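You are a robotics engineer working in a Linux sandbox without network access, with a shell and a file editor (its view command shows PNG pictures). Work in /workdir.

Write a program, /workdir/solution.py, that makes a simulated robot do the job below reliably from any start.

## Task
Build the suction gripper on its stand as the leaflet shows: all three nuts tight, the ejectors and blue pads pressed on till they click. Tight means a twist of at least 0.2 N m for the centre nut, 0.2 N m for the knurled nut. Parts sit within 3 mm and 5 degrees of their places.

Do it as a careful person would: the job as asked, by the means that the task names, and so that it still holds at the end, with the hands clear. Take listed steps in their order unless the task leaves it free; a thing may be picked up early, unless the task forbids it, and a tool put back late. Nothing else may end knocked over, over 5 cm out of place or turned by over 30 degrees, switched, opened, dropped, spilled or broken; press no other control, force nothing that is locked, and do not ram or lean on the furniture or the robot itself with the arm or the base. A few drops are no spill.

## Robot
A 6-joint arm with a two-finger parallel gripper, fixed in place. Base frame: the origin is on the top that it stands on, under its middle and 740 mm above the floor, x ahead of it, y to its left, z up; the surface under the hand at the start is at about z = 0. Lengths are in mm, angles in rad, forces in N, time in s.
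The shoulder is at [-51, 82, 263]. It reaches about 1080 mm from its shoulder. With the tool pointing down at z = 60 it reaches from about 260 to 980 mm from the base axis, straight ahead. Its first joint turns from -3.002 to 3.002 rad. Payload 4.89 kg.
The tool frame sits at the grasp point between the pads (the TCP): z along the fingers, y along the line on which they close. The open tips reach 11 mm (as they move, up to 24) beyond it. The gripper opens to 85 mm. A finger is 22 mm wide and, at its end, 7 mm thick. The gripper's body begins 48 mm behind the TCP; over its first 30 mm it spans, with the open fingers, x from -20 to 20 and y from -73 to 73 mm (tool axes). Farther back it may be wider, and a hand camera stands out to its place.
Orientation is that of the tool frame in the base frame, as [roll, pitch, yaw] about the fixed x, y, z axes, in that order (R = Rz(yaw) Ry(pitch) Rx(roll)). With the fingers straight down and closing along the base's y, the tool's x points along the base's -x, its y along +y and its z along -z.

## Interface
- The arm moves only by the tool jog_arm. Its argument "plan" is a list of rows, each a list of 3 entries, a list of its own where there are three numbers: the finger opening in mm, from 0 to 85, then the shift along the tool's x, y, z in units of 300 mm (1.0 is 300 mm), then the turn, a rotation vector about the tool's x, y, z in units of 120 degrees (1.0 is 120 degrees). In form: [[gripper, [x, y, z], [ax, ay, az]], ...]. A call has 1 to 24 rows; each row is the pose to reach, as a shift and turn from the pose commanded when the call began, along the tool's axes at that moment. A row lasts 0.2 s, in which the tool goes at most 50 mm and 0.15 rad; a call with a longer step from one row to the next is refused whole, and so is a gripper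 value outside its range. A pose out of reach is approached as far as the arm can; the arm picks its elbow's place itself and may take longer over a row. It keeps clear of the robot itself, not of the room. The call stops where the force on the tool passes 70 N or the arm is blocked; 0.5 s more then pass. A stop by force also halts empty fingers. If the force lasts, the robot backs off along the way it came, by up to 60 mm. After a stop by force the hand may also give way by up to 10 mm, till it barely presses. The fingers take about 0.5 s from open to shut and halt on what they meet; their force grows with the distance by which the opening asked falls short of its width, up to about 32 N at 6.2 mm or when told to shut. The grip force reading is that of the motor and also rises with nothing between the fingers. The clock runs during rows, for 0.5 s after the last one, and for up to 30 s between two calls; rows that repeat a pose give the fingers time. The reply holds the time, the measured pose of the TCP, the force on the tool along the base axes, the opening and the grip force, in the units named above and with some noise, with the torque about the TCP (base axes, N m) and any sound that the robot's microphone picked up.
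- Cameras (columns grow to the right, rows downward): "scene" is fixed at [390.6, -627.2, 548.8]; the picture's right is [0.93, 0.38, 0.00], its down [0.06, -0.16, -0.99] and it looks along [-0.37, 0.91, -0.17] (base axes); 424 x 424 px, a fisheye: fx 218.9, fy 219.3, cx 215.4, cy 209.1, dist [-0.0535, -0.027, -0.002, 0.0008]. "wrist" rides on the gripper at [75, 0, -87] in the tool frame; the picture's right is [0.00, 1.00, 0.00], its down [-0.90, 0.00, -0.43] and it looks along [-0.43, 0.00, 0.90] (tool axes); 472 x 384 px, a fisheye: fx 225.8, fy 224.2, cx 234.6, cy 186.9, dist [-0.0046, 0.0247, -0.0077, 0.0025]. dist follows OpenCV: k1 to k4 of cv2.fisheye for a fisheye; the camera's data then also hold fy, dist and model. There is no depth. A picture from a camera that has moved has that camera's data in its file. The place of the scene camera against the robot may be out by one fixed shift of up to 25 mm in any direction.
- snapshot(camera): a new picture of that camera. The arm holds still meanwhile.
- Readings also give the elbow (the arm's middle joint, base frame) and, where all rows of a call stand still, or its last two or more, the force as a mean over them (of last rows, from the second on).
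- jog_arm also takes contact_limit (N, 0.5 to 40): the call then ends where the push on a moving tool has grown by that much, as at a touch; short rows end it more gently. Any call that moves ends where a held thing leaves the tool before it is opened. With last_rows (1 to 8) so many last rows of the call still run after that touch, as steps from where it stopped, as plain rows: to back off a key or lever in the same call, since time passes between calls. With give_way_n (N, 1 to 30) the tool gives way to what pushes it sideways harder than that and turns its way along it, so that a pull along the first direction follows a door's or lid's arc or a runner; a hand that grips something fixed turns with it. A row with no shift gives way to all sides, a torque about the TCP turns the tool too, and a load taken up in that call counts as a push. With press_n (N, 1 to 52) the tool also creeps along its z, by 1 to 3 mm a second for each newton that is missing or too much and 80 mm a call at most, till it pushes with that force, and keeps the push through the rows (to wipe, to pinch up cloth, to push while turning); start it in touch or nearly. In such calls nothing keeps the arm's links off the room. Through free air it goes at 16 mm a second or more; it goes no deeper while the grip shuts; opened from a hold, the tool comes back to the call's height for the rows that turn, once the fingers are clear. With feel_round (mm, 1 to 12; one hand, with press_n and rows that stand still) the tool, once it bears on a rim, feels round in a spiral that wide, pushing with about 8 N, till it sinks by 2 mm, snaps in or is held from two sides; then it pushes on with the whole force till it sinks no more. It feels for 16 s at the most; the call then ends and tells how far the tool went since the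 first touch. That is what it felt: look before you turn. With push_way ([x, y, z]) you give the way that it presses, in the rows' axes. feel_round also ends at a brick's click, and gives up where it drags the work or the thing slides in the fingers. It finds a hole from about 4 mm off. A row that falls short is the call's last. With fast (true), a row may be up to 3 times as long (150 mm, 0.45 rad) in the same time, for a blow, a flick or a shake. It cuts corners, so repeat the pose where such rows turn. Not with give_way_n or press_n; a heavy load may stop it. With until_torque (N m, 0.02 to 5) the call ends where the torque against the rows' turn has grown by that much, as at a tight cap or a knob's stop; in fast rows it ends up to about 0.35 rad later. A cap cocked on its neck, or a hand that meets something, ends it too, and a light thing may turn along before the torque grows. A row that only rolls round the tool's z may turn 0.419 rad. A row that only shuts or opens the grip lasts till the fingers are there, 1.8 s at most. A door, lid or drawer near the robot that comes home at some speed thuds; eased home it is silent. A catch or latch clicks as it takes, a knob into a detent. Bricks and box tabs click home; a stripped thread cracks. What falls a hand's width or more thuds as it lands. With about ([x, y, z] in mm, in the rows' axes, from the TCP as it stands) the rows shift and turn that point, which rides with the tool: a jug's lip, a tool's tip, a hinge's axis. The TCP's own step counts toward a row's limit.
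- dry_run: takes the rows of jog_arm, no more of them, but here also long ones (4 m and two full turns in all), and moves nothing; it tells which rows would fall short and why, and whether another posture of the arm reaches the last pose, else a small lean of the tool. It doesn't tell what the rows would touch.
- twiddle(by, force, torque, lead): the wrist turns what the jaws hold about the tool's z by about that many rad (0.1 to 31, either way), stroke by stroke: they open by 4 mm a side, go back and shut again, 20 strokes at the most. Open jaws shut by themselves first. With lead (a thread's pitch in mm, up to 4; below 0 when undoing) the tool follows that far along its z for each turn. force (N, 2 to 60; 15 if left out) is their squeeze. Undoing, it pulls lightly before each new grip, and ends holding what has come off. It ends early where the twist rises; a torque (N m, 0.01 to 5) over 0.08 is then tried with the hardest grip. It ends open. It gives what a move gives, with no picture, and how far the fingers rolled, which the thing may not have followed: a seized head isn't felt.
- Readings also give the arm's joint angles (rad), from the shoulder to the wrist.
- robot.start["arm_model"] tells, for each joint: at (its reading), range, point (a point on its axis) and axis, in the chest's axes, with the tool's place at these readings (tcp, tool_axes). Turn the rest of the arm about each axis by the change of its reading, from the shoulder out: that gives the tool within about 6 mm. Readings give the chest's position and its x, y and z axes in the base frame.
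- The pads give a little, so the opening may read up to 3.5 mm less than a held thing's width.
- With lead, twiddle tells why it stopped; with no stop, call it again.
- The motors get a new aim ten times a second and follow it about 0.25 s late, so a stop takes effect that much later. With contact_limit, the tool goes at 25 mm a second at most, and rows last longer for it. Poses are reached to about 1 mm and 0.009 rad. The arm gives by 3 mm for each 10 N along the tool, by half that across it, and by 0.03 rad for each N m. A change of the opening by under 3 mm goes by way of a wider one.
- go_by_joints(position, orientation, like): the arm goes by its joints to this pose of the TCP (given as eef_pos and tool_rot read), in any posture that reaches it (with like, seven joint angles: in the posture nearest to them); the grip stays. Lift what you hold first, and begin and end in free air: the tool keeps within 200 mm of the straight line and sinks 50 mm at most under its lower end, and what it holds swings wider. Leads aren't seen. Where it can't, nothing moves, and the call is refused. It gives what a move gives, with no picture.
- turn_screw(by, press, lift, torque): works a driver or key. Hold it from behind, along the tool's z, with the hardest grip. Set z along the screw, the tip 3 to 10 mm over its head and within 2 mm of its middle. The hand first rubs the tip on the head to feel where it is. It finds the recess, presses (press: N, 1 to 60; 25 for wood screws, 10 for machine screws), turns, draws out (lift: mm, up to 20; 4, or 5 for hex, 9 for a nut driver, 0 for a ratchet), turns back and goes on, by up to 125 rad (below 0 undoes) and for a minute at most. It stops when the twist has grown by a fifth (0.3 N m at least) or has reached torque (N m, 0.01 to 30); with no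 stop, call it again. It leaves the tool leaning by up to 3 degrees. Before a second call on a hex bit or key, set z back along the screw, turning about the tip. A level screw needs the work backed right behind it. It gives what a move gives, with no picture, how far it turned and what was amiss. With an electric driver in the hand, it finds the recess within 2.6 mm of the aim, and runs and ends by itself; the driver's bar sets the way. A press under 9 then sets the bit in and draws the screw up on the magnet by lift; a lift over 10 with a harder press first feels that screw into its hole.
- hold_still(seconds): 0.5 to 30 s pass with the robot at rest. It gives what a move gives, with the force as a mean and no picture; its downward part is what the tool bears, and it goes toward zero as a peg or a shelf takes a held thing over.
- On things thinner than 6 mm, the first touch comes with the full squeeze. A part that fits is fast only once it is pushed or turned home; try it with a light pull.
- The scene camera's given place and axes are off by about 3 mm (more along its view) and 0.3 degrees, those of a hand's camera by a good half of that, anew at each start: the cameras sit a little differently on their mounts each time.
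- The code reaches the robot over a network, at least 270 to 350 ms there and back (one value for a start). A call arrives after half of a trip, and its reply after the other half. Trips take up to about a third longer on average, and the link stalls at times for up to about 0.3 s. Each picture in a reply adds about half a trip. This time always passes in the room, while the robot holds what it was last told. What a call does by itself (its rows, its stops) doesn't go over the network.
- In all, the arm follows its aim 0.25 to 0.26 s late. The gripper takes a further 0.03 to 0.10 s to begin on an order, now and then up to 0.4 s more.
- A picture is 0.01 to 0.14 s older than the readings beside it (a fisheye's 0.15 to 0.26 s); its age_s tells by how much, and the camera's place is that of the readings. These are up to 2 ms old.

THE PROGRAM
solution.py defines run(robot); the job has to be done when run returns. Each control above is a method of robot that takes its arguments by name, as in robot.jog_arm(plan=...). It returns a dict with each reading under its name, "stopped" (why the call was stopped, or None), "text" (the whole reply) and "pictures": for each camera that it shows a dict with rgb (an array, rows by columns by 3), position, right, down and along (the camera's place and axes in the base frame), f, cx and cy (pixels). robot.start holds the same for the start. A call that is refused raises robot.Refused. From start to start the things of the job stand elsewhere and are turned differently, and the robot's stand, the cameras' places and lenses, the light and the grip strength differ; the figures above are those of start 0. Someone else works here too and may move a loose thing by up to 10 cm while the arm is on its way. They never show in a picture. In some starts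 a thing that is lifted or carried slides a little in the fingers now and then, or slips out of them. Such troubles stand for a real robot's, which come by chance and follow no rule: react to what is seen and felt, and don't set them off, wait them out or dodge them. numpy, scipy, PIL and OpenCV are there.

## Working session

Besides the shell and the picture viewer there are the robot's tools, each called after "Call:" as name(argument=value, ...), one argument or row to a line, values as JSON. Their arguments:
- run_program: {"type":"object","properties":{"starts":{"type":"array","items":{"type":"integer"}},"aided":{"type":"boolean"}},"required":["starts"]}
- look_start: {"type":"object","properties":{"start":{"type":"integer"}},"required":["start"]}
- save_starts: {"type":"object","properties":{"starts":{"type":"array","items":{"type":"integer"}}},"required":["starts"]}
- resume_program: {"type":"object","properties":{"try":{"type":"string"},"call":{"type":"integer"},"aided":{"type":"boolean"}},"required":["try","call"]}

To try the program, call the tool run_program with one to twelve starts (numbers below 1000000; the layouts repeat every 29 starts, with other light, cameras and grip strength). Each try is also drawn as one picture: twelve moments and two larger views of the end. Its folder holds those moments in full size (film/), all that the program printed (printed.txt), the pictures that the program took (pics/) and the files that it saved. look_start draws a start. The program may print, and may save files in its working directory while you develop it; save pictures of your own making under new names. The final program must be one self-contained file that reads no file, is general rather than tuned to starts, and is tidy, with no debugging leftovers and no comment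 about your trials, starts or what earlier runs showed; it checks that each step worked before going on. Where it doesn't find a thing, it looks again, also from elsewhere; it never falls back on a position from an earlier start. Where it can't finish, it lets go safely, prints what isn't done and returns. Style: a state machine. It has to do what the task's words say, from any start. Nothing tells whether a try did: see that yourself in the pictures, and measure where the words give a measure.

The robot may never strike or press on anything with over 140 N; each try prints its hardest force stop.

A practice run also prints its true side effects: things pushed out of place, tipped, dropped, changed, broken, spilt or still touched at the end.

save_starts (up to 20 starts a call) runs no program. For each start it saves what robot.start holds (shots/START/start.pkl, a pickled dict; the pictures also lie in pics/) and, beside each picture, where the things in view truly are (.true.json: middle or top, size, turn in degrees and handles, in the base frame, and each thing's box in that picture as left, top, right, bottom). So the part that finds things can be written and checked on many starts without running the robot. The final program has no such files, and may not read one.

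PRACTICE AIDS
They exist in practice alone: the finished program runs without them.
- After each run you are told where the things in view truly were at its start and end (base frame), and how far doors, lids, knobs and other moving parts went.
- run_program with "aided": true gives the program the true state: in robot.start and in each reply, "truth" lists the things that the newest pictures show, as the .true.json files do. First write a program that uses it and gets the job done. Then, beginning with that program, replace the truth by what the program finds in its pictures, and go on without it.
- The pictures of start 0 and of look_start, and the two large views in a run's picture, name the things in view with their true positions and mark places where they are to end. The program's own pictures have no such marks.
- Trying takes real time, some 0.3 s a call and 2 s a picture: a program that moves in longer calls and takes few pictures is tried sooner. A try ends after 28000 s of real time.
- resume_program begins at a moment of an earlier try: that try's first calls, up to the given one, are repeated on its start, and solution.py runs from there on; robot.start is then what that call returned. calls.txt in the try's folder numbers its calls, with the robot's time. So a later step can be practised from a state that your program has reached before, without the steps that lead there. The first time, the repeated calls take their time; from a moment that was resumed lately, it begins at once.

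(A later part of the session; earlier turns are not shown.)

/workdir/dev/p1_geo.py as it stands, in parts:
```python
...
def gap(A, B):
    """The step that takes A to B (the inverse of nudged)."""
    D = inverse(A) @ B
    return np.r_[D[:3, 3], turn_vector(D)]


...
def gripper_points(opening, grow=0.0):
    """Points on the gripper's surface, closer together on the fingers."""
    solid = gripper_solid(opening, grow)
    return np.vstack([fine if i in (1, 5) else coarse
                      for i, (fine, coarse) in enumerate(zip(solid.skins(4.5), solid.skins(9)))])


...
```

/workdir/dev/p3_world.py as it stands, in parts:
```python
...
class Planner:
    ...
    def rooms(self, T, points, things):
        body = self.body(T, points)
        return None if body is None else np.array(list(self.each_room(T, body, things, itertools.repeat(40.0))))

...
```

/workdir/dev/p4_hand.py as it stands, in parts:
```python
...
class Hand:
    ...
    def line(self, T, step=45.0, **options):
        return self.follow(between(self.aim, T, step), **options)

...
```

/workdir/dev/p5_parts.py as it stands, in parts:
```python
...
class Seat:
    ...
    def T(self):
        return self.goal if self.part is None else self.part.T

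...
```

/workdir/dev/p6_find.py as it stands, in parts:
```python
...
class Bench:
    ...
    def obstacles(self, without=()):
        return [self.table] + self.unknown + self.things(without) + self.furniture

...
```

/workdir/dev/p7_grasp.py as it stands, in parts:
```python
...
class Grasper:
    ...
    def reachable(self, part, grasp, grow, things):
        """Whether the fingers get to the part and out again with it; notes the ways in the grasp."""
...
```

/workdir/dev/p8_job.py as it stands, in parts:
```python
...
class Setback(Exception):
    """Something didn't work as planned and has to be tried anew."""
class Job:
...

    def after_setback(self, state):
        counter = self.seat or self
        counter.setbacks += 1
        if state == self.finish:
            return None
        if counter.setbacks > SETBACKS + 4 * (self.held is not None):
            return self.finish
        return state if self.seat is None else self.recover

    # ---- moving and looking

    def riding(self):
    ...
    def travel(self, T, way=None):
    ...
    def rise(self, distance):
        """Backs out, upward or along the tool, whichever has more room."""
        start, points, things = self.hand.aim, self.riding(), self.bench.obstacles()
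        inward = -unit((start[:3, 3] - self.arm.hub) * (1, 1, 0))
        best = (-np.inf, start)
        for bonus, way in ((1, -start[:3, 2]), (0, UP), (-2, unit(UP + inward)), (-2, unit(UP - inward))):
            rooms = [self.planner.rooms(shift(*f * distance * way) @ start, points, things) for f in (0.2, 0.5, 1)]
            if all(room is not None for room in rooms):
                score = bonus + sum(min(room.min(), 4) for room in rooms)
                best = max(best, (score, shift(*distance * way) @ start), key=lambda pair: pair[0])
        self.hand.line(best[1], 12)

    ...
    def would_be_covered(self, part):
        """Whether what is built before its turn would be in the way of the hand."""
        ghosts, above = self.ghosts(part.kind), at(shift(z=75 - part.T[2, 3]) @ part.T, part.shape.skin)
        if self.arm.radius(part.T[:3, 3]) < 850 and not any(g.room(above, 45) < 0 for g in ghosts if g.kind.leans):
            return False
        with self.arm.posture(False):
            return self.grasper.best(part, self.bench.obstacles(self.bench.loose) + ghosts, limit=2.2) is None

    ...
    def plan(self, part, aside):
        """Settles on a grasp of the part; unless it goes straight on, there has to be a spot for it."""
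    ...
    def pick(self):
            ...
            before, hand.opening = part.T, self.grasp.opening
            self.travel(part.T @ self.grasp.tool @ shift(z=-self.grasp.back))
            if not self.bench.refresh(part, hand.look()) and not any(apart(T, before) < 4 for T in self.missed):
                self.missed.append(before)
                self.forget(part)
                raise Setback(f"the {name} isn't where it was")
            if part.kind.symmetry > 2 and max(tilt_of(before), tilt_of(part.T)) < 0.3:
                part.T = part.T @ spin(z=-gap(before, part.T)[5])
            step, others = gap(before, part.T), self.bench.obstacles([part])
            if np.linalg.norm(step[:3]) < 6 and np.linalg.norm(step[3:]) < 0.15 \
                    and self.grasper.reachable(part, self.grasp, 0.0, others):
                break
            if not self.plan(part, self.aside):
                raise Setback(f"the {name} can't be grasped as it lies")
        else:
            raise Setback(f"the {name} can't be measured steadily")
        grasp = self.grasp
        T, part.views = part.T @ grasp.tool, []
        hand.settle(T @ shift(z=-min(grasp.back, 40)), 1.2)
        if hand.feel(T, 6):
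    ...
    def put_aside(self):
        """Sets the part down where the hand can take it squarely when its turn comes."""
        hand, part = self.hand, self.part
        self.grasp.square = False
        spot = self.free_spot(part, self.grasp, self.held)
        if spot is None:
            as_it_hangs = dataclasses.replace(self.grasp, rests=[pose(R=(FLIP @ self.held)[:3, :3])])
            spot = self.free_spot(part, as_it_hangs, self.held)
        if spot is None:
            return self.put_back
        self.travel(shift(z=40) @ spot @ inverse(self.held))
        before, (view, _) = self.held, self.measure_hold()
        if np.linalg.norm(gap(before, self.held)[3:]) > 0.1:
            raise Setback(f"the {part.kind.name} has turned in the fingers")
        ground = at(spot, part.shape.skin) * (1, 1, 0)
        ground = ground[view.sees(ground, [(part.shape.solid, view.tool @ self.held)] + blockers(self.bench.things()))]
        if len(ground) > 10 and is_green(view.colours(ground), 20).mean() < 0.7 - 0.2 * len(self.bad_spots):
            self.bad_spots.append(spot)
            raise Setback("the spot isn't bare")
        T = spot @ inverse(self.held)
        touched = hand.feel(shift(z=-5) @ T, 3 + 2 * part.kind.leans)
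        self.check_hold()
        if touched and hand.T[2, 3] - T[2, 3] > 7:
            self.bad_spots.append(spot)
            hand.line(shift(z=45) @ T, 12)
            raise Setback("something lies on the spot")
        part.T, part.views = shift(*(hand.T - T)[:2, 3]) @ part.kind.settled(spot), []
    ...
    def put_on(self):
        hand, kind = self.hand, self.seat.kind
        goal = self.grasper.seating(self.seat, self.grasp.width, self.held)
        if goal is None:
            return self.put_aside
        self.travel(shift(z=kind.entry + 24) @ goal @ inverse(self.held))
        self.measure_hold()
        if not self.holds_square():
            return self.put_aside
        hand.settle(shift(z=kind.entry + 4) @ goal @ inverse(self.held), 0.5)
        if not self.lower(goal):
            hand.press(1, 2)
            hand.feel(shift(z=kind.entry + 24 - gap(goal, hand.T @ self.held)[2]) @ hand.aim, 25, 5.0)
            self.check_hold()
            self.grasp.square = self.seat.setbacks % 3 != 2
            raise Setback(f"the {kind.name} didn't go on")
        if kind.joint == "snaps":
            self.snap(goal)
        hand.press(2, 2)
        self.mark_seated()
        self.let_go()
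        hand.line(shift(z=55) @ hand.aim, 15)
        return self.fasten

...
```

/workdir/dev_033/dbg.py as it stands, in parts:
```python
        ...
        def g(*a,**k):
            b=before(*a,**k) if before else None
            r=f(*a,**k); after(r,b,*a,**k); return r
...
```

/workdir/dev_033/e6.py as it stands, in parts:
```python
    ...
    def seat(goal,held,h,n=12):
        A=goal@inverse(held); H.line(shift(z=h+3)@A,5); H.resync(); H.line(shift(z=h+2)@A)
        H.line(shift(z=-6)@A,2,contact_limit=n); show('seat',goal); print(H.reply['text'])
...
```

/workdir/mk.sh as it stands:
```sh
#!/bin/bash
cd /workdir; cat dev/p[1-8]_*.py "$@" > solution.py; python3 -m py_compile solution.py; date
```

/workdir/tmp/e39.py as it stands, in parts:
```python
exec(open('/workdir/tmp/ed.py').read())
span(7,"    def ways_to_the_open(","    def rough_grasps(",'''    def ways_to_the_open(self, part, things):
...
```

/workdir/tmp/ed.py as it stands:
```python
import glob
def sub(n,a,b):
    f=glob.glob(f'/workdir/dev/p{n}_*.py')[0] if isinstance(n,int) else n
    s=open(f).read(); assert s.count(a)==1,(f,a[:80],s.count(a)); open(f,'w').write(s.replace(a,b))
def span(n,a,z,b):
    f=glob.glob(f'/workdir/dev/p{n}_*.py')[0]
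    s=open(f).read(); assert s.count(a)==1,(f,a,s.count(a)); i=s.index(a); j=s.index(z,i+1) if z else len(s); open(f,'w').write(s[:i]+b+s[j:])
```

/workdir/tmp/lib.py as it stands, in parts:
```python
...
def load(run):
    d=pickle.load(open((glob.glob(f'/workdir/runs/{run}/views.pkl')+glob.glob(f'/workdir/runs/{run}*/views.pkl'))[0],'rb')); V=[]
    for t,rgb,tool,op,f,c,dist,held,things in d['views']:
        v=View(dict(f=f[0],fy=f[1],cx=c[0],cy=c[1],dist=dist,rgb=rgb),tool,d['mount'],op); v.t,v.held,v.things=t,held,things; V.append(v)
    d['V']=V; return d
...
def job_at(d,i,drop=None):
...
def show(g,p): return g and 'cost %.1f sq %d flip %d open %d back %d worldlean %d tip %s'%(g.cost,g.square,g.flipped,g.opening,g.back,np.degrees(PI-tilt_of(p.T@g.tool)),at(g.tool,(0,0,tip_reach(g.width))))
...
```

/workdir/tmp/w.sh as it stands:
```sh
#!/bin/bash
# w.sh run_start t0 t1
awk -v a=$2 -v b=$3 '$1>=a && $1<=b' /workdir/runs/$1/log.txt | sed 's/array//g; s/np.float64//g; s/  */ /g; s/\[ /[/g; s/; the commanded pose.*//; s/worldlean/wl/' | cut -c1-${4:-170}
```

```bash
cd /workdir && sed -n 90,200p dev/p1_geo.py; cat > tmp/t.py <<'E'
exec(open('/workdir/tmp/lib.py').read())
for run,t,P in (('035_start896',171.8,(281,642,0)),('035_start888',1340.8,(278,782,8))):
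    d=load(run); i=[k for k,v in enumerate(d['V']) if abs(v.t-t)<0.2][0]; J=job_at(d,i); b=J.bench
    p=min(b.loose,key=lambda t:np.linalg.norm(t.T[:3,3]-P)); print(J.plan(p,True),show(J.grasp,p), J.would_be_covered(p)); g=J.grasp; T=p.T@g.tool; th=b.obstacles([p])
    for grow in (3.0,1.5,0.0):
        print(grow,J.grasper.reachable(p,g,grow,th),[(t.kind and t.kind.name,t.T[:3,3],round(r,1)) for t,r in zip(th+[p],J.planner.rooms(T,gripper_points(g.opening,grow),th+[p])) if r<6],[(t.kind and t.kind.name,round(r,1)) for t,r in zip(th,J.planner.rooms(T,gripper_points(20,grow),th)) if r<6])
E
OMP_NUM_THREADS=1 python3 tmp/t.py
```

```text
def apart(A, B):
    return np.linalg.norm(A[:3, 3] - B[:3, 3])


FLIP = spin(x=PI)


class Solid:
    """Boxes (x0, y0, z0, x1, y1, z1) and, from piece number rods on, upright rods (x, y, z0, z1, r)."""

    def __init__(self, boxes=(), rods=()):
        boxes = np.array(boxes, float).reshape(-1, 6)
        rods = np.array(rods, float).reshape(-1, 5)
        rod_middle = np.c_[rods[:, :2], rods[:, 2:4].mean(1)]
        rod_half = np.c_[rods[:, 4], rods[:, 4], (rods[:, 3] - rods[:, 2]) / 2]
        self.middle = np.vstack([(boxes[:, :3] + boxes[:, 3:]) / 2, rod_middle])
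        self.half = np.vstack([np.abs(boxes[:, 3:] - boxes[:, :3]) / 2, rod_half])
        self.rods = len(boxes)
        self.radius = np.linalg.norm(np.abs(self.middle) + self.half, axis=1).max()
        self.low, self.high = (self.middle - self.half).min(0), (self.middle + self.half).max(0)

    def _offsets(self, points):
        return np.float32(points).T[:, None] - np.float32(self.middle).T[..., None]

    def distances(self, points):
        """Signed distances, a row for each piece and a column for each point."""
        local, half = self._offsets(points), np.float32(self.half).T[..., None]
        x, y, z = np.abs(local) - half
        x[self.rods:] = np.hypot(*local[:2, self.rods:]) - half[0, self.rods:]
        y[self.rods:] = -1e6
        outside = np.maximum(x, 0) ** 2 + np.maximum(y, 0) ** 2 + np.maximum(z, 0) ** 2
        return np.sqrt(outside) + np.minimum(np.maximum(np.maximum(x, y), z), 0)

    def _crossings(self, points, eye, grow):
        """Where the line from each point (0) to the eye (1) enters and leaves each piece."""
        start, half = self._offsets(points), np.float32(self.half).T[..., None] + grow
        way = np.float32(eye - points + 1e-5).T[:, None]
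        middle, span = -start / way, half / np.abs(way)
        first, last = (middle - span).max(0), (middle + span).min(0)
        start, way, radius = start[:2, self.rods:], way[:2], half[0, self.rods:]
        square, along = (way * way).sum(0), (way * start).sum(0)
        root = np.sqrt(np.maximum(along * along - square * ((start * start).sum(0) - radius * radius), 0))
        first[self.rods:] = np.maximum(first[self.rods:], (-along - root) / square)
        last[self.rods:] = np.minimum(last[self.rods:], (-along + root) / square)
        return first, last

    def hides(self, points, eye, margin=1.2):
        """Which points lie behind a piece as seen from the eye."""
        grow = np.where(self.distances(points) < margin + 0.3, np.float32(-0.45), np.float32(margin))
        first, last = self._crossings(points, eye, grow)
        return ((first < last) & (last > 0) & (first < 1)).any(0)

    def covers(self, points, eye):
        """Which points lie within the silhouette as seen from the eye."""
        first, last = self._crossings(points, eye, np.float32(0))
        return (first < last).any(0)

    def skins(self, spacing):
        """For each piece, points on its surface about that far apart."""
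        for i, (middle, half) in enumerate(zip(self.middle, self.half)):
            steps = [np.linspace(-1, 1, int(np.ceil(2 * h / spacing)) + 1) for h in half]
            grid = np.stack(np.meshgrid(*steps), -1).reshape(-1, 3)
            grid = grid[np.abs(grid).max(1) > 0.999]
            if i >= self.rods:
                grid[:, :2] = unit(grid[:, :2]) * np.abs(grid[:, :2]).max(1, keepdims=True)
            yield middle + grid * half

    def skin(self, spacing):
        return np.vstack(list(self.skins(spacing)))


def block(half_x, half_y, z0, z1, x=0.0, y=0.0):
    return (x - half_x, y - half_y, z0, x + half_x, y + half_y, z1)


def tip_reach(opening):
    """How far the finger tips reach beyond the TCP at this opening."""
    return 24.3 - 57.15 * (1 - np.sqrt(1 - (opening / 114.3 - 0.1) ** 2))


def gripper_solid(opening, grow=0.0):
    """The palm, the fingers, their links and the plug in the tool frame, grown outward by so much."""
    inner, outer, tip = opening / 2, opening / 2 + grow, tip_reach(opening)
    finger, link = 11 + grow, 20 + grow
    boxes = [(-link, -45, -78, link, 45, -48)]
    for side in (-1, 1):
        boxes += [(-finger, side * inner, tip - 38, finger, side * (outer + 7.5), tip),
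                  (-finger, side * inner, tip - 38, finger, side * (outer + 14), tip - 20),
                  (-link, side * (inner - 2), tip - 58, link, side * (outer + 30), tip - 38),
                  (-link, side * 10, -78, link, side * max(outer + 31, 62), tip - 56)]
    return Solid(boxes + [(-55 - grow, -18 - grow, -112, -38, 18 + grow, -76)])


@functools.lru_cache(maxsize=None)
def gripper_points(opening, grow=0.0):
    """Points on the gripper's surface, closer together on the fingers."""
    solid = gripper_solid(opening, grow)
    return np.vstack([fine if i in (1, 5) else coarse
                      for i, (fine, coarse) in enumerate(zip(solid.skins(4.5), solid.skins(9)))])


class Kinematics:
    """The six-joint arm, with its lengths taken from the robot's own model.
    With its wrist flipped it reaches nearer to its base, but less far."""

    def __init__(self, start):
        model = start["arm_model"]
        real = [0, 1, 3, 4, 5, 6]
        points = np.array(model["point"])[real] + start["chest position"]
        tcp = np.array(model["tcp"]) + start["chest position"]
        side = np.array(model["axis"][1])
True cost 0.0 sq 0 flip 0 open 32 back 48 worldlean 0 tip [0. 0. 6.] True
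3.0 True [('pad plate', array([192.81, 683.35,   4.61]), np.float64(1.8))] [(None, np.float64(5.9)), ('pad plate', np.float64(1.3))]
1.5 False [('pad plate', array([192.81, 683.35,   4.61]), np.float64(1.2)), ('pad', array([281.45, 642.28,   0.  ]), np.float64(5.9))] [(None, np.float64(5.9)), ('pad plate', np.float64(0.3))]
0.0 False [('pad plate', array([192.81, 683.35,   4.61]), np.float64(1.6))] [(None, np.float64(5.9)), ('pad plate', np.float64(0.4))]
True cost 0.0 sq 0 flip 0 open 32 back 48 worldlean 0 tip [0. 0. 6.] False
3.0 True [] [('pad tray', np.float64(1.2))]
1.5 True [('pad', array([278.68, 781.83,   8.  ]), np.float64(5.9))] [('pad tray', np.float64(1.1))]
0.0 False [] [('pad tray', np.float64(1.0))]
```

```bash
cd /workdir && cat > tmp/e.py <<'E'
exec(open('/workdir/tmp/ed.py').read())
sub(8,'''    def after_setback(self, state):
        counter = self.seat or self
        counter.setbacks += 1
''','''    def after_setback(self, state):
        """Counts the setback, and sees to it that the next attempt differs."""
        counter = self.seat or self
        counter.setbacks += 1
        if state == self.pick and self.part in self.bench.loose:
            self.shunned.append(self.part.T @ self.grasp.tool)
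        if state == self.put_aside and self.held is not None:
            self.bad_spots.append(self.spot)
        if state == self.put_on and counter.setbacks % 3 == 0:
            self.grasp.square = False
''')
sub(8,'''            self.grasp.square = self.seat.setbacks % 3 != 2
''','')
sub(8,'''            self.bad_spots.append(spot)
            raise Setback("the spot isn't bare")''','''            raise Setback("the spot isn't bare")''')
sub(8,'''            self.bad_spots.append(spot)
            hand.line(''','''            hand.line(''')
sub(8,'''            return self.put_back
        self.travel(''','''            return self.put_back
        self.spot = spot
        self.travel(''')
sub(8,'''            step, others = gap(before, part.T), self.bench.obstacles([part])
            if np.linalg.norm(step[:3]) < 6 and np.linalg.norm(step[3:]) < 0.15 \\
                    and self.grasper.reachable(part, self.grasp, 0.0, others):
''','''            moved = (np.linalg.norm(gap(before, part.T).reshape(2, 3), axis=1) * (1, 40)).max()
            if moved < 1.2 or moved < 6 and self.grasper.reachable(part, self.grasp, 0.0, self.bench.obstacles([part])):
''')
E
python3 tmp/e.py; awk 'length>120' dev/p*.py; for r in runs/035_*; do echo $r snaps $(grep -c "heard: snap" $r/log.txt) torque $(grep -c "torque asked" $r/log.txt) $(grep -o "heard: [a-z, ]*" $r/log.txt | grep -v "heard: snap$" | sort | uniq -c | tr '\n' ' '); done; grep -h "twiddle\|twist\|torque" runs/035_start892/log.txt | cut -c1-330 | head -6
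```

```text
runs/035_start887 snaps 10 torque 3
runs/035_start888 snaps 10 torque 3
runs/035_start889 snaps 10 torque 3
runs/035_start890 snaps 10 torque 3
runs/035_start891 snaps 10 torque 3
runs/035_start892 snaps 10 torque 3
runs/035_start893 snaps 10 torque 3
runs/035_start894 snaps 10 torque 3
runs/035_start895 snaps 10 torque 3
runs/035_start896 snaps 0 torque 0 1 heard: thud
runs/035_start897 snaps 10 torque 3
runs/035_start898 snaps 10 torque 3
  643.8   twiddle 31 tool [ 0.62  0.22 33.8 ] w 38.2
  720.1   twiddle 31 tool [ 0.32  0.32 26.3 ] w 40.5
  750.6     reply ['fingers rolled: 0.96', 'strokes: 2', 'stopped: the twist at the wrist rose to the torque asked for']
  750.6   twiddle 31 tool [ 0.62  0.12 29.  ] w 40.6
 1174.8   twiddle 31 tool [ 0.83  0.13 30.26] w 41.2
 1251.4   twiddle 31 tool [ 0.54  0.13 24.56] w 38.7
```

```bash
cd /workdir && ./mk.sh dev/dbg.py
```

```text
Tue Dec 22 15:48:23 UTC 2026
```

Call:
run_program(
  starts=[896,1160,1161,1162,1163,1164,1165,1166,1167,1168,1169,1170],
)

```text
start 896: the program ran to its end; ended at 1600 s after 624 calls; force stops 0; side effects: none; picture: runs/036_start896/film.png
truly, at the start (base frame, mm): flange adapter middle [407.0, 37.0, 10.0], turned 99.0 degrees; cross beam middle [412.0, 458.0, 31.0], turned 98.0 degrees; pad plate middle [277.0, 334.0, 23.0], turned 58.0 degrees; pad plate middle [460.0, 207.0, 21.0], turned -81.0 degrees; knurled nut middle [388.0, 140.0, 7.0], turned 161.0 degrees; knurled nut middle [508.0, 358.0, 7.0], turned -55.0 degrees; vacuum ejector middle [350.0, 663.0, 18.0], turned 143.0 degrees; suction pad middle [403.0, 724.0, 10.0], turned 64.0 degrees; suction pad middle [337.0, 801.0, 10.0], turned 16.0 degrees; suction pad middle [281.0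, 642.0, 10.0], turned 20.0 degrees; suction pad middle [141.0, 898.0, 10.0], turned 28.0 degrees; suction pad middle [423.0, 845.0, 10.0], turned -149.0 degrees; suction pad middle [297.0, 538.0, 20.0], turned -47.0 degrees; suction pad middle [207.0, 764.0, 18.0], turned -68.0 degrees; suction pad middle [233.0, 624.0, 10.0], turned -58.0 degrees; leaflet middle [13.0, 498.0, 133.0], turned 86.0 degrees
truly, at the end (base frame, mm): flange adapter middle [275.0, 500.0, 60.0], turned 90.0 degrees; cross beam middle [275.0, 499.0, 87.0], turned 90.0 degrees; pad plate middle [275.0, 621.0, 103.0], turned 90.0 degrees; pad plate middle [275.0, 377.0, 103.0], turned -90.0 degrees; centre nut middle [275.0, 500.0, 89.0], turned -174.0 degrees; knurled nut middle [275.0, 621.0, 97.0], turned -166.0 degrees; knurled nut middle [275.0, 377.0, 97.0], turned -87.0 degrees; vacuum ejector middle [275.0, 563.0, 100.0], turned -90.0 degrees; vacuum ejector middle [276.0, 435.0, 100.0], turned 90.0 degrees; suction pad middle [326.0, 604.0, 126.0], turned 65.0 degrees; suction pad middle [326.0, 638.0, 126.0], turned 74.0 degrees; suction pad middle [326.0, 394.0, 126.0], turned 16.0 degrees; suction pad middle [224.0, 638.0, 126.0], turned 29.0 degrees; suction pad middle [224.0, 360.0, 127.0], turned -124.0 degrees; suction pad middle [326.0, 360.0, 126.0], turned -18.0 degrees; suction pad middle [224.0, 604.0, 126.0], turned -67.0 degrees
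556 pick: the pad plate isn't where it was
1138 put_on: the ejector slipped out of the fingers
1150 fasten: the ejector isn't in its seat
the gripper is built

start 1160: the program ran to its end; ended at 1527 s after 599 calls; force stops 0; side effects: none; picture: runs/036_start1160/film.png
truly, at the start (base frame, mm): flange adapter middle [430.0, 134.0, 10.0], turned -153.0 degrees; cross beam middle [481.0, 24.0, 27.0], turned 31.0 degrees; pad plate middle [280.0, -170.0, 21.0], turned 91.0 degrees; pad plate middle [343.0, 145.0, 29.0], turned 14.0 degrees; centre nut middle [273.0, -63.0, 7.0], turned -145.0 degrees; knurled nut middle [550.0, -23.0, 7.0], turned -171.0 degrees; knurled nut middle [372.0, -153.0, 7.0], turned -44.0 degrees; vacuum ejector middle [615.0, 225.0, 18.0], turned -148.0 degrees; suction pad middle [780.0, 408.0, 10.0], turned 164.0 degrees; suction pad middle [627.0, 449.0, 18.0], turned -41.0 degrees; suction pad middle [732.0, 298.0, 10.0], turned -153.0 degrees; suction pad middle [674.0, 352.0, 10.0], turned -32.0 degrees; suction pad middle [580.0, 342.0, 10.0], turned 52.0 degrees; suction pad middle [805.0, 447.0, 10.0], turned 180.0 degrees; suction pad middle [695.0, 690.0, 10.0], turned -29.0 degrees; suction pad middle [704.0, 445.0, 18.0], turned 48.0 degrees
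truly, at the end (base frame, mm): flange adapter middle [513.0, 266.0, 60.0], turned -135.0 degrees; cross beam middle [512.0, 265.0, 87.0], turned 45.0 degrees; pad plate middle [598.0, 351.0, 103.0], turned -135.0 degrees; pad plate middle [425.0, 179.0, 103.0], turned 45.0 degrees; centre nut middle [513.0, 265.0, 89.0], turned -83.0 degrees; knurled nut middle [426.0, 179.0, 97.0], turned -169.0 degrees; knurled nut middle [598.0, 352.0, 97.0], turned -13.0 degrees; vacuum ejector middle [467.0, 220.0, 100.0], turned -134.0 degrees; vacuum ejector middle [557.0, 310.0, 100.0], turned 47.0 degrees; suction pad middle [646.0, 327.0, 126.0], turned 164.0 degrees; suction pad middle [377.0, 203.0, 126.0], turned -40.0 degrees; suction pad middle [474.0, 155.0, 126.0], turned -152.0 degrees; suction pad middle [401.0, 227.0, 126.0], turned -2.0 degrees; suction pad middle [450.0, 131.0, 126.0], turned 29.0 degrees; suction pad middle [574.0, 399.0, 126.0], turned 180.0 degrees; suction pad middle [550.0, 375.0, 126.0], turned -28.0 degrees
603 put_aside: the pad plate slipped out of the fingers
680 pick: the pad plate slipped out of the fingers
710 put_on: the pad plate slipped out of the fingers
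the gripper is built

start 1161: the program ran to its end; ended at 1509 s after 581 calls; force stops 0; side effects: none; picture: runs/036_start1161/film.png
truly, at the start (base frame, mm): flange adapter middle [277.0, 330.0, 10.0], turned 95.0 degrees; cross beam middle [401.0, 516.0, 25.0], turned 91.0 degrees; pad plate middle [352.0, 113.0, 23.0], turned 168.0 degrees; pad plate middle [188.0, 323.0, 29.0], turned 10.0 degrees; centre nut middle [92.0, 196.0, 8.0], turned 55.0 degrees; knurled nut middle [349.0, 306.0, 8.0], turned 102.0 degrees; knurled nut middle [469.0, 349.0, 8.0], turned 150.0 degrees; vacuum ejector middle [359.0, 883.0, 18.0], turned -133.0 degrees; vacuum ejector middle [513.0, 501.0, 18.0], turned 84.0 degrees; suction pad middle [389.0, 795.0, 11.0], turned 136.0 degrees; suction pad middle [483.0, 798.0, 11.0], turned -127.0 degrees; suction pad middle [307.0, 646.0, 11.0], turned -15.0 degrees; suction pad middle [358.0, 701.0, 11.0], turned -63.0 degrees; suction pad middle [172.0, 659.0, 11.0], turned 75.0 degrees; suction pad middle [187.0, 725.0, 11.0], turned 92.0 degrees; leaflet middle [19.0, 599.0, 133.0], turned 90.0 degrees
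truly, at the end (base frame, mm): flange adapter middle [275.0, 500.0, 60.0], turned 89.0 degrees; cross beam middle [275.0, 500.0, 87.0], turned 90.0 degrees; pad plate middle [275.0, 622.0, 103.0], turned 90.0 degrees; pad plate middle [275.0, 378.0, 103.0], turned -90.0 degrees; centre nut middle [275.0, 500.0, 89.0], turned -42.0 degrees; knurled nut middle [275.0, 378.0, 97.0], turned 125.0 degrees; knurled nut middle [275.0, 622.0, 97.0], turned 156.0 degrees; vacuum ejector middle [275.0, 436.0, 100.0], turned -89.0 degrees; vacuum ejector middle [275.0, 564.0, 100.0], turned 91.0 degrees; suction pad middle [326.0, 639.0, 127.0], turned -13.0 degrees; suction pad middle [224.0, 605.0, 126.0], turned 136.0 degrees; suction pad middle [224.0, 639.0, 127.0], turned -128.0 degrees; suction pad middle [326.0, 395.0, 126.0], turned 79.0 degrees; suction pad middle [326.0, 361.0, 126.0], turned -14.0 degrees; suction pad middle [326.0, 605.0, 126.0], turned -56.0 degrees; suction pad middle [224.0, 360.0, 126.0], turned 106.0 degrees
613 put_on: the pad plate slipped out of the fingers
the gripper is built

start 1162: the program ran to its end; ended at 1454 s after 555 calls; force stops 0; side effects: none; picture: runs/036_start1162/film.png
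truly, at the start (base frame, mm): flange adapter middle [468.0, 352.0, 10.0], turned -141.0 degrees; cross beam middle [284.0, 474.0, 27.0], turned -123.0 degrees; pad plate middle [201.0, 239.0, 35.0], turned -84.0 degrees; pad plate middle [397.0, 201.0, 21.0], turned 171.0 degrees; centre nut middle [274.0, 122.0, 7.0], turned 147.0 degrees; knurled nut middle [267.0, 366.0, 7.0], turned 92.0 degrees; knurled nut middle [335.0, 195.0, 7.0], turned 162.0 degrees; vacuum ejector middle [357.0, 730.0, 18.0], turned -45.0 degrees; vacuum ejector middle [113.0, 783.0, 18.0], turned 31.0 degrees; suction pad middle [129.0, 897.0, 10.0], turned -52.0 degrees; suction pad middle [400.0, 554.0, 10.0], turned 126.0 degrees; suction pad middle [390.0, 665.0, 10.0], turned 76.0 degrees; suction pad middle [417.0, 854.0, 10.0], turned -16.0 degrees; suction pad middle [157.0, 505.0, 10.0], turned -109.0 degrees; suction pad middle [245.0, 910.0, 18.0], turned 60.0 degrees; suction pad middle [240.0, 662.0, 10.0], turned -130.0 degrees
truly, at the end (base frame, mm): flange adapter middle [275.0, 549.0, 60.0], turned -90.0 degrees; cross beam middle [275.0, 550.0, 87.0], turned -90.0 degrees; pad plate middle [275.0, 428.0, 103.0], turned -90.0 degrees; pad plate middle [275.0, 671.0, 103.0], turned 90.0 degrees; centre nut middle [275.0, 550.0, 89.0], turned -177.0 degrees; knurled nut middle [275.0, 428.0, 97.0], turned 37.0 degrees; knurled nut middle [276.0, 672.0, 97.0], turned -174.0 degrees; vacuum ejector middle [276.0, 486.0, 100.0], turned -89.0 degrees; vacuum ejector middle [275.0, 614.0, 100.0], turned 89.0 degrees; suction pad middle [224.0, 688.0, 126.0], turned -54.0 degrees; suction pad middle [326.0, 411.0, 126.0], turned 125.0 degrees; suction pad middle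 [326.0, 445.0, 126.0], turned -15.0 degrees; suction pad middle [326.0, 654.0, 126.0], turned 44.0 degrees; suction pad middle [224.0, 411.0, 126.0], turned -108.0 degrees; suction pad middle [224.0, 654.0, 127.0], turned 30.0 degrees; suction pad middle [224.0, 445.0, 126.0], turned -130.0 degrees
261 put_aside: the cross beam has turned in the fingers
270 put_aside: the cross beam has turned in the fingers
the gripper is built

start 1163: the program ran to its end; ended at 1488 s after 557 calls; force stops 0; side effects: none; picture: runs/036_start1163/film.png
truly, at the start (base frame, mm): flange adapter middle [459.0, 348.0, 10.0], turned 68.0 degrees; cross beam middle [318.0, 469.0, 26.0], turned -18.0 degrees; pad plate middle [316.0, 107.0, 31.0], turned 4.0 degrees; pad plate middle [225.0, 332.0, 32.0], turned 38.0 degrees; centre nut middle [332.0, 384.0, 7.0], turned 128.0 degrees; knurled nut middle [356.0, 248.0, 7.0], turned 50.0 degrees; knurled nut middle [398.0, 89.0, 7.0], turned 59.0 degrees; vacuum ejector middle [89.0, 866.0, 18.0], turned 133.0 degrees; vacuum ejector middle [440.0, 808.0, 18.0], turned 107.0 degrees; suction pad middle [390.0, 755.0, 10.0], turned 166.0 degrees; suction pad middle [173.0, 582.0, 10.0], turned 7.0 degrees; suction pad middle [241.0, 671.0, 10.0], turned -89.0 degrees; suction pad middle [431.0, 916.0, 10.0], turned -131.0 degrees; suction pad middle [42.0, 777.0, 10.0], turned 69.0 degrees; suction pad middle [318.0, 604.0, 20.0], turned 124.0 degrees; suction pad middle [354.0, 943.0, 10.0], turned 43.0 degrees
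truly, at the end (base frame, mm): flange adapter middle [275.0, 550.0, 60.0], turned 90.0 degrees; cross beam middle [275.0, 549.0, 87.0], turned 90.0 degrees; pad plate middle [275.0, 671.0, 103.0], turned 90.0 degrees; pad plate middle [275.0, 427.0, 103.0], turned -90.0 degrees; centre nut middle [275.0, 550.0, 89.0], turned 161.0 degrees; knurled nut middle [275.0, 427.0, 97.0], turned 54.0 degrees; knurled nut middle [275.0, 671.0, 97.0], turned 104.0 degrees; vacuum ejector middle [275.0, 613.0, 100.0], turned 90.0 degrees; vacuum ejector middle [275.0, 485.0, 100.0], turned 89.0 degrees; suction pad middle [326.0, 688.0, 126.0], turned 167.0 degrees; suction pad middle [224.0, 444.0, 126.0], turned 9.0 degrees; suction pad middle [326.0, 444.0, 126.0], turned -58.0 degrees; suction pad middle [326.0, 654.0, 126.0], turned -133.0 degrees; suction pad middle [224.0, 688.0, 126.0], turned 40.0 degrees; suction pad middle [326.0, 410.0, 126.0], turned 97.0 degrees; suction pad middle [224.0, 654.0, 126.0], turned 44.0 degrees
the gripper is built

start 1164: the program ran to its end; ended at 1530 s after 585 calls; force stops 0; side effects: none; picture: runs/036_start1164/film.png
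truly, at the start (base frame, mm): flange adapter middle [336.0, 341.0, 10.0], turned 23.0 degrees; cross beam middle [363.0, 570.0, 24.0], turned 119.0 degrees; pad plate middle [185.0, 313.0, 21.0], turned -44.0 degrees; pad plate middle [466.0, 25.0, 21.0], turned -15.0 degrees; centre nut middle [239.0, 378.0, 7.0], turned 131.0 degrees; knurled nut middle [375.0, 189.0, 7.0], turned -165.0 degrees; knurled nut middle [400.0, 271.0, 7.0], turned -67.0 degrees; vacuum ejector middle [191.0, 670.0, 18.0], turned -86.0 degrees; vacuum ejector middle [155.0, 918.0, 18.0], turned 61.0 degrees; suction pad middle [443.0, 854.0, 10.0], turned 34.0 degrees; suction pad middle [446.0, 744.0, 10.0], turned -124.0 degrees; suction pad middle [113.0, 824.0, 10.0], turned 62.0 degrees; suction pad middle [382.0, 751.0, 10.0], turned -74.0 degrees; suction pad middle [508.0, 614.0, 10.0], turned -24.0 degrees; suction pad middle [300.0, 962.0, 10.0], turned 110.0 degrees; suction pad middle [434.0, 923.0, 10.0], turned -45.0 degrees
truly, at the end (base frame, mm): flange adapter middle [275.0, 499.0, 60.0], turned 90.0 degrees; cross beam middle [275.0, 499.0, 87.0], turned 90.0 degrees; pad plate middle [274.0, 377.0, 103.0], turned -90.0 degrees; pad plate middle [275.0, 621.0, 103.0], turned 90.0 degrees; centre nut middle [275.0, 500.0, 89.0], turned 125.0 degrees; knurled nut middle [275.0, 621.0, 97.0], turned -150.0 degrees; knurled nut middle [275.0, 377.0, 97.0], turned -61.0 degrees; vacuum ejector middle [275.0, 563.0, 100.0], turned 91.0 degrees; vacuum ejector middle [275.0, 435.0, 100.0], turned 91.0 degrees; suction pad middle [224.0, 360.0, 126.0], turned 6.0 degrees; suction pad middle [326.0, 638.0, 127.0], turned -126.0 degrees; suction pad middle [224.0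, 638.0, 126.0], turned 61.0 degrees; suction pad middle [326.0, 604.0, 126.0], turned -75.0 degrees; suction pad middle [325.0, 394.0, 126.0], turned 4.0 degrees; suction pad middle [224.0, 604.0, 126.0], turned 112.0 degrees; suction pad middle [326.0, 360.0, 126.0], turned -75.0 degrees
579 put_on: the pad plate slipped out of the fingers
594 fasten: the pad plate isn't in its seat
682 put_on: the pad plate slipped out of the fingers
727 dragged the pad plate toward the open
the gripper is built

start 1165: the program ran to its end; ended at 1348 s after 503 calls; force stops 0; side effects: none; picture: runs/036_start1165/film.png
truly, at the start (base frame, mm): flange adapter middle [444.0, -41.0, 10.0], turned -47.0 degrees; cross beam middle [675.0, 210.0, 23.0], turned 24.0 degrees; pad plate middle [343.0, -81.0, 29.0], turned 165.0 degrees; pad plate middle [354.0, -255.0, 21.0], turned -49.0 degrees; centre nut middle [490.0, 103.0, 7.0], turned -107.0 degrees; knurled nut middle [546.0, 30.0, 7.0], turned 24.0 degrees; knurled nut middle [602.0, 139.0, 7.0], turned -98.0 degrees; vacuum ejector middle [601.0, 375.0, 18.0], turned 63.0 degrees; suction pad middle [584.0, 485.0, 10.0], turned 54.0 degrees; suction pad middle [659.0, 344.0, 10.0], turned 128.0 degrees; suction pad middle [692.0, 617.0, 10.0], turned 9.0 degrees; suction pad middle [805.0, 158.0, 10.0], turned -67.0 degrees; suction pad middle [549.0, 407.0, 10.0], turned -143.0 degrees
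truly, at the end (base frame, mm): flange adapter middle [548.0, 231.0, 60.0], turned 45.0 degrees; cross beam middle [548.0, 230.0, 87.0], turned 45.0 degrees; pad plate middle [461.0, 144.0, 103.0], turned -135.0 degrees; pad plate middle [634.0, 317.0, 103.0], turned 45.0 degrees; centre nut middle [548.0, 230.0, 89.0], turned 98.0 degrees; knurled nut middle [634.0, 316.0, 97.0], turned 29.0 degrees; knurled nut middle [461.0, 144.0, 97.0], turned -93.0 degrees; vacuum ejector middle [502.0, 185.0, 100.0], turned -134.0 degrees; vacuum ejector middle [593.0, 275.0, 100.0], turned 46.0 degrees; suction pad middle [682.0, 292.0, 126.0], turned 68.0 degrees; suction pad middle [658.0, 268.0, 126.0], turned 169.0 degrees; suction pad middle [437.0, 192.0, 126.0], turned 23.0 degrees; suction pad middle [485.0, 96.0, 126.0], turned 95.0 degrees; suction pad middle [610.0, 365.0, 126.0], turned 11.0 degrees; suction pad middle [509.0, 120.0, 126.0], turned -68.0 degrees; suction pad middle [586.0, 341.0, 126.0], turned -129.0 degrees
the gripper is built

start 1166: the program ran to its end; ended at 1868 s after 709 calls; force stops 0; side effects: none; picture: runs/036_start1166/film.png
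truly, at the start (base frame, mm): flange adapter middle [419.0, 54.0, 10.0], turned 130.0 degrees; cross beam middle [597.0, 110.0, 33.0], turned 45.0 degrees; pad plate middle [323.0, -110.0, 33.0], turned 66.0 degrees; pad plate middle [319.0, 120.0, 23.0], turned 51.0 degrees; centre nut middle [230.0, -149.0, 7.0], turned -147.0 degrees; knurled nut middle [437.0, -36.0, 7.0], turned -110.0 degrees; vacuum ejector middle [788.0, 632.0, 18.0], turned 83.0 degrees; vacuum ejector middle [729.0, 255.0, 18.0], turned 38.0 degrees; suction pad middle [840.0, 448.0, 10.0], turned 148.0 degrees; suction pad middle [703.0, 319.0, 10.0], turned 167.0 degrees; suction pad middle [598.0, 310.0, 10.0], turned 49.0 degrees; suction pad middle [541.0, 355.0, 10.0], turned -140.0 degrees; suction pad middle [724.0, 450.0, 18.0], turned 45.0 degrees; suction pad middle [807.0, 373.0, 10.0], turned 143.0 degrees; suction pad middle [769.0, 326.0, 10.0], turned 50.0 degrees; suction pad middle [482.0, 356.0, 10.0], turned 108.0 degrees
truly, at the end (base frame, mm): flange adapter middle [477.0, 230.0, 60.0], turned -135.0 degrees; cross beam middle [477.0, 230.0, 87.0], turned 45.0 degrees; pad plate middle [563.0, 316.0, 103.0], turned 45.0 degrees; pad plate middle [391.0, 144.0, 103.0], turned -135.0 degrees; centre nut middle [477.0, 230.0, 89.0], turned -99.0 degrees; knurled nut middle [563.0, 316.0, 97.0], turned 140.0 degrees; knurled nut middle [391.0, 144.0, 97.0], turned -112.0 degrees; vacuum ejector middle [522.0, 275.0, 100.0], turned 45.0 degrees; vacuum ejector middle [432.0, 185.0, 100.0], turned 45.0 degrees; suction pad middle [539.0, 364.0, 126.0], turned 148.0 degrees; suction pad middle [438.0, 119.0, 126.0], turned 136.0 degrees; suction pad middle [343.0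, 168.0, 126.0], turned -12.0 degrees; suction pad middle [367.0, 192.0, 126.0], turned -141.0 degrees; suction pad middle [515.0, 340.0, 127.0], turned 45.0 degrees; suction pad middle [611.0, 292.0, 126.0], turned 154.0 degrees; suction pad middle [587.0, 268.0, 126.0], turned 51.0 degrees
the gripper is built

start 1167: the program ran to its end; ended at 1477 s after 567 calls; force stops 0; side effects: none; picture: runs/036_start1167/film.png
truly, at the start (base frame, mm): flange adapter middle [352.0, 176.0, 10.0], turned 53.0 degrees; cross beam middle [633.0, 75.0, 33.0], turned 45.0 degrees; pad plate middle [455.0, -152.0, 21.0], turned -31.0 degrees; pad plate middle [495.0, 116.0, 33.0], turned 76.0 degrees; centre nut middle [438.0, -2.0, 7.0], turned -113.0 degrees; knurled nut middle [452.0, 86.0, 7.0], turned -101.0 degrees; knurled nut middle [395.0, 50.0, 7.0], turned -93.0 degrees; vacuum ejector middle [567.0, 356.0, 18.0], turned -50.0 degrees; vacuum ejector middle [765.0, 326.0, 18.0], turned -4.0 degrees; suction pad middle [600.0, 135.0, 10.0], turned -171.0 degrees; suction pad middle [572.0, 220.0, 20.0], turned 164.0 degrees; suction pad middle [511.0, 284.0, 10.0], turned -119.0 degrees; suction pad middle [631.0, 264.0, 10.0], turned -33.0 degrees
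truly, at the end (base frame, mm): flange adapter middle [513.0, 195.0, 60.0], turned 45.0 degrees; cross beam middle [512.0, 195.0, 87.0], turned 45.0 degrees; pad plate middle [426.0, 109.0, 103.0], turned 45.0 degrees; pad plate middle [598.0, 281.0, 103.0], turned 45.0 degrees; centre nut middle [513.0, 195.0, 89.0], turned -111.0 degrees; knurled nut middle [599.0, 281.0, 97.0], turned -141.0 degrees; knurled nut middle [426.0, 108.0, 97.0], turned 175.0 degrees; vacuum ejector middle [558.0, 240.0, 100.0], turned 46.0 degrees; vacuum ejector middle [467.0, 149.0, 100.0], turned 44.0 degrees; suction pad middle [450.0, 61.0, 126.0], turned -169.0 degrees; suction pad middle [622.0, 233.0, 126.0], turned -141.0 degrees; suction pad middle [646.0, 257.0, 126.0], turned 3.0 degrees; suction pad middle [378.0, 133.0, 126.0], turned 163.0 degrees; suction pad middle [474.0, 85.0, 126.0], turned -90.0 degrees; suction pad middle [574.0, 329.0, 126.0], turned 86.0 degrees; suction pad middle [402.0, 157.0, 126.0], turned -1.0 degrees
the gripper is built

start 1168: the program ran to its end; ended at 1816 s after 713 calls; force stops 0; side effects: none; picture: runs/036_start1168/film.png
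truly, at the start (base frame, mm): flange adapter middle [406.0, 279.0, 10.0], turned -57.0 degrees; cross beam middle [336.0, 491.0, 26.0], turned 69.0 degrees; pad plate middle [371.0, 115.0, 21.0], turned 125.0 degrees; pad plate middle [217.0, 243.0, 29.0], turned -65.0 degrees; centre nut middle [221.0, 321.0, 7.0], turned 44.0 degrees; knurled nut middle [293.0, 169.0, 7.0], turned 1.0 degrees; knurled nut middle [350.0, 28.0, 7.0], turned -115.0 degrees; vacuum ejector middle [97.0, 520.0, 18.0], turned 14.0 degrees; vacuum ejector middle [226.0, 571.0, 18.0], turned 180.0 degrees; suction pad middle [288.0, 795.0, 10.0], turned 58.0 degrees; suction pad middle [300.0, 670.0, 10.0], turned 180.0 degrees; suction pad middle [348.0, 714.0, 10.0], turned -44.0 degrees; suction pad middle [171.0, 830.0, 18.0], turned 5.0 degrees; suction pad middle [291.0, 715.0, 10.0], turned -136.0 degrees; suction pad middle [228.0, 506.0, 20.0], turned -97.0 degrees; suction pad middle [442.0, 691.0, 10.0], turned -127.0 degrees
truly, at the end (base frame, mm): flange adapter middle [225.0, 449.0, 60.0], turned -89.0 degrees; cross beam middle [225.0, 449.0, 87.0], turned -90.0 degrees; pad plate middle [224.0, 327.0, 103.0], turned 90.0 degrees; pad plate middle [225.0, 571.0, 103.0], turned 90.0 degrees; centre nut middle [225.0, 450.0, 89.0], turned 11.0 degrees; knurled nut middle [224.0, 327.0, 97.0], turned -6.0 degrees; knurled nut middle [225.0, 571.0, 97.0], turned -136.0 degrees; vacuum ejector middle [225.0, 385.0, 100.0], turned -90.0 degrees; vacuum ejector middle [225.0, 513.0, 100.0], turned -90.0 degrees; suction pad middle [174.0, 554.0, 126.0], turned 118.0 degrees; suction pad middle [173.0, 310.0, 126.0], turned 180.0 degrees; suction pad middle [276.0, 554.0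, 126.0], turned -44.0 degrees; suction pad middle [174.0, 588.0, 126.0], turned 4.0 degrees; suction pad middle [275.0, 344.0, 126.0], turned -75.0 degrees; suction pad middle [275.0, 310.0, 126.0], turned 18.0 degrees; suction pad middle [276.0, 588.0, 126.0], turned -94.0 degrees
148 pick: the pad slipped out of the fingers
272 pick: the fingers didn't close on the flange adapter
328 pick: the fingers didn't close on the cross beam
359 put_on: the cross beam slipped out of the fingers
669 put_on: the pad plate slipped out of the fingers
728 put_on: the pad plate slipped out of the fingers
756 pick: the fingers didn't close on the pad plate
1127 put_aside: the knurled nut slipped out of the fingers
the gripper is built

start 1169: the program ran to its end; ended at 1629 s after 627 calls; force stops 1, the hardest at 70 N; side effects: none; picture: runs/036_start1169/film.png
truly, at the start (base frame, mm): flange adapter middle [487.0, 33.0, 10.0], turned 141.0 degrees; cross beam middle [668.0, 110.0, 33.0], turned 45.0 degrees; pad plate middle [412.0, -40.0, 23.0], turned 98.0 degrees; pad plate middle [484.0, 161.0, 28.0], turned 153.0 degrees; centre nut middle [540.0, 106.0, 7.0], turned -141.0 degrees; knurled nut middle [297.0, -219.0, 7.0], turned -42.0 degrees; knurled nut middle [434.0, 180.0, 7.0], turned -60.0 degrees; vacuum ejector middle [659.0, 12.0, 18.0], turned -12.0 degrees; vacuum ejector middle [899.0, 374.0, 18.0], turned -170.0 degrees; suction pad middle [552.0, 499.0, 10.0], turned 53.0 degrees; suction pad middle [673.0, 260.0, 10.0], turned 80.0 degrees; suction pad middle [615.0, 389.0, 10.0], turned 88.0 degrees; suction pad middle [594.0, 438.0, 10.0], turned 156.0 degrees; suction pad middle [753.0, 287.0, 10.0], turned -164.0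 degrees; suction pad middle [749.0, 424.0, 18.0], turned -34.0 degrees; suction pad middle [588.0, 249.0, 20.0], turned -149.0 degrees
truly, at the end (base frame, mm): flange adapter middle [548.0, 230.0, 60.0], turned -135.0 degrees; cross beam middle [548.0, 230.0, 87.0], turned 45.0 degrees; pad plate middle [634.0, 316.0, 103.0], turned 45.0 degrees; pad plate middle [461.0, 144.0, 103.0], turned 45.0 degrees; centre nut middle [548.0, 230.0, 89.0], turned -171.0 degrees; knurled nut middle [634.0, 316.0, 97.0], turned 26.0 degrees; knurled nut middle [462.0, 143.0, 97.0], turned -99.0 degrees; vacuum ejector middle [503.0, 184.0, 100.0], turned 45.0 degrees; vacuum ejector middle [593.0, 275.0, 100.0], turned -135.0 degrees; suction pad middle [586.0, 340.0, 126.0], turned -5.0 degrees; suction pad middle [413.0, 168.0, 126.0], turned 84.0 degrees; suction pad middle [682.0, 292.0, 126.0], turned -92.0 degrees; suction pad middle [437.0, 192.0, 126.0], turned 124.0 degrees; suction pad middle [509.0, 119.0, 126.0], turned -164.0 degrees; suction pad middle [658.0, 268.0, 126.0], turned -65.0 degrees; suction pad middle [485.0, 95.0, 126.0], turned -148.0 degrees
the gripper is built

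start 1170: the program ran to its end; ended at 1431 s after 562 calls; force stops 0; side effects: none; picture: runs/036_start1170/film.png
truly, at the start (base frame, mm): flange adapter middle [400.0, 192.0, 10.0], turned 29.0 degrees; cross beam middle [668.0, 110.0, 33.0], turned 45.0 degrees; pad plate middle [433.0, -156.0, 29.0], turned 173.0 degrees; pad plate middle [476.0, 60.0, 21.0], turned -10.0 degrees; centre nut middle [372.0, -171.0, 7.0], turned 125.0 degrees; knurled nut middle [237.0, -106.0, 7.0], turned -123.0 degrees; knurled nut middle [428.0, -92.0, 8.0], turned 71.0 degrees; vacuum ejector middle [519.0, 335.0, 18.0], turned -85.0 degrees; vacuum ejector middle [668.0, 335.0, 18.0], turned 39.0 degrees; suction pad middle [720.0, 581.0, 10.0], turned 155.0 degrees; suction pad middle [622.0, 300.0, 10.0], turned 109.0 degrees; suction pad middle [858.0, 326.0, 10.0], turned 119.0 degrees; suction pad middle [812.0, 222.0, 10.0], turned 7.0 degrees; suction pad middle [806.0, 281.0, 10.0], turned -32.0 degrees; suction pad middle [599.0, 457.0, 10.0], turned -85.0 degrees; suction pad middle [723.0, 448.0, 18.0], turned 58.0 degrees
truly, at the end (base frame, mm): flange adapter middle [548.0, 230.0, 60.0], turned 45.0 degrees; cross beam middle [548.0, 231.0, 87.0], turned 45.0 degrees; pad plate middle [634.0, 317.0, 103.0], turned -135.0 degrees; pad plate middle [462.0, 145.0, 103.0], turned 45.0 degrees; centre nut middle [548.0, 230.0, 89.0], turned 122.0 degrees; knurled nut middle [634.0, 317.0, 97.0], turned 143.0 degrees; knurled nut middle [462.0, 144.0, 97.0], turned 83.0 degrees; vacuum ejector middle [503.0, 185.0, 100.0], turned -135.0 degrees; vacuum ejector middle [594.0, 276.0, 100.0], turned 45.0 degrees; suction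 pad middle [610.0, 365.0, 126.0], turned 156.0 degrees; suction pad middle [414.0, 169.0, 126.0], turned 137.0 degrees; suction pad middle [682.0, 293.0, 126.0], turned 119.0 degrees; suction pad middle [510.0, 121.0, 126.0], turned 9.0 degrees; suction pad middle [658.0, 269.0, 126.0], turned -31.0 degrees; suction pad middle [438.0, 193.0, 126.0], turned -73.0 degrees; suction pad middle [586.0, 341.0, 126.0], turned 34.0 degrees
117 put_aside: the pad plate slipped out of the fingers
795 put_on: the knurled nut slipped out of the fingers
886 pick: the knurled nut slipped out of the fingers
the gripper is built
```

```bash
cd /workdir && cp -r dev dev_036; grep -n -i "force" runs/036_start1169/log.txt | cut -c1-220 | head -3; t=$(grep -i "force" runs/036_start1169/log.txt | head -1 | awk '{print int($1)}'); tmp/w.sh 036_start1169 $((t-22)) $((t+25)) 200 | grep -v look | head -24; echo; grep -B4 -A3 "didn't close" runs/036_start1168/log.txt | grep -v look | sed 's/array//g; s/  */ /g' | cut -c1-150
```

```text
184:  579.9     reply ['stopped: the force on the tool passed its limit at 70 N (the readings are from after the stop); the commanded ', 'fingers rolled: 0.716', 'strokes: 1']
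 559.9 settle [0.01 -0.32 0.73 0.09 0.11 0. ] 6.7 s
 562.6 feel [-0.2 1.17 -0.87]
 579.9 reply ['stopped: the force on the tool passed its limit at 70 N (the readings are from after the stop); the commanded ', 'fingers rolled: 0.716', 'strokes: 1']
 579.9 twiddle 31 tool [0.44 0.03 29.7 ] w 27.4
 581.5 height 0.46 [-0.06 -0.17 0.46 0.01 -0.01 0. ] 
 589.9 settle [-0.44 -1.38 -0.17 0.21 -0. -0.03] 6.8 s
 592.5 feel [0.2 -0.04 0.93]

 259.7 refresh True [-0.1 0.16 0. -0. 0. -0.02]
 263.1 settle [-0.29 0.08 -0.22 0.32 0.11 -0.3 ] 3.4 s
 267.4 feel [ 0.21 0.15 -0.02]
 268.6 grip 44.5 44.6 [ 0.02 0.26 -0.04]
 271.7 SAY pick: the fingers didn't close on the flange adapter
 276.8 detect 2 [('flange adapter', ([329.92, 275.26, 0. ]), 0)]
--
 316.1 refresh True [ 0.1 0.35 0.42 0. 0.04 -0.06]
 318.7 settle [-0.05 -0.62 -0.56 -0.02 0.11 -0.23] 2.6 s
 322.7 feel [-0.05 -0.73 -0.71]
 323.9 grip 29.0 30.7 [-0.93 -1.26 8.23]
 327.6 SAY pick: the fingers didn't close on the cross beam
 334.1 detect 2 [('cross beam', ([343.86, 489.41, 8.88]), 28)]
--
 745.1 refresh True [-0.35 -0.7 0.33 0.54 0.04 0.28]
 747.6 settle [ 0.8 -0.17 0.45 -0.03 0.22 0.14] 2.5 s
 751.7 feel [-0.41 -0.07 -0.52]
 752.9 grip 45.0 47.0 [ 0.21 -0.6 7.48]
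 756.2 SAY pick: the fingers didn't close on the pad plate
 763.5 detect 2 [('pad plate', ([125.58, 644.05, 6.09]), 10)]
```

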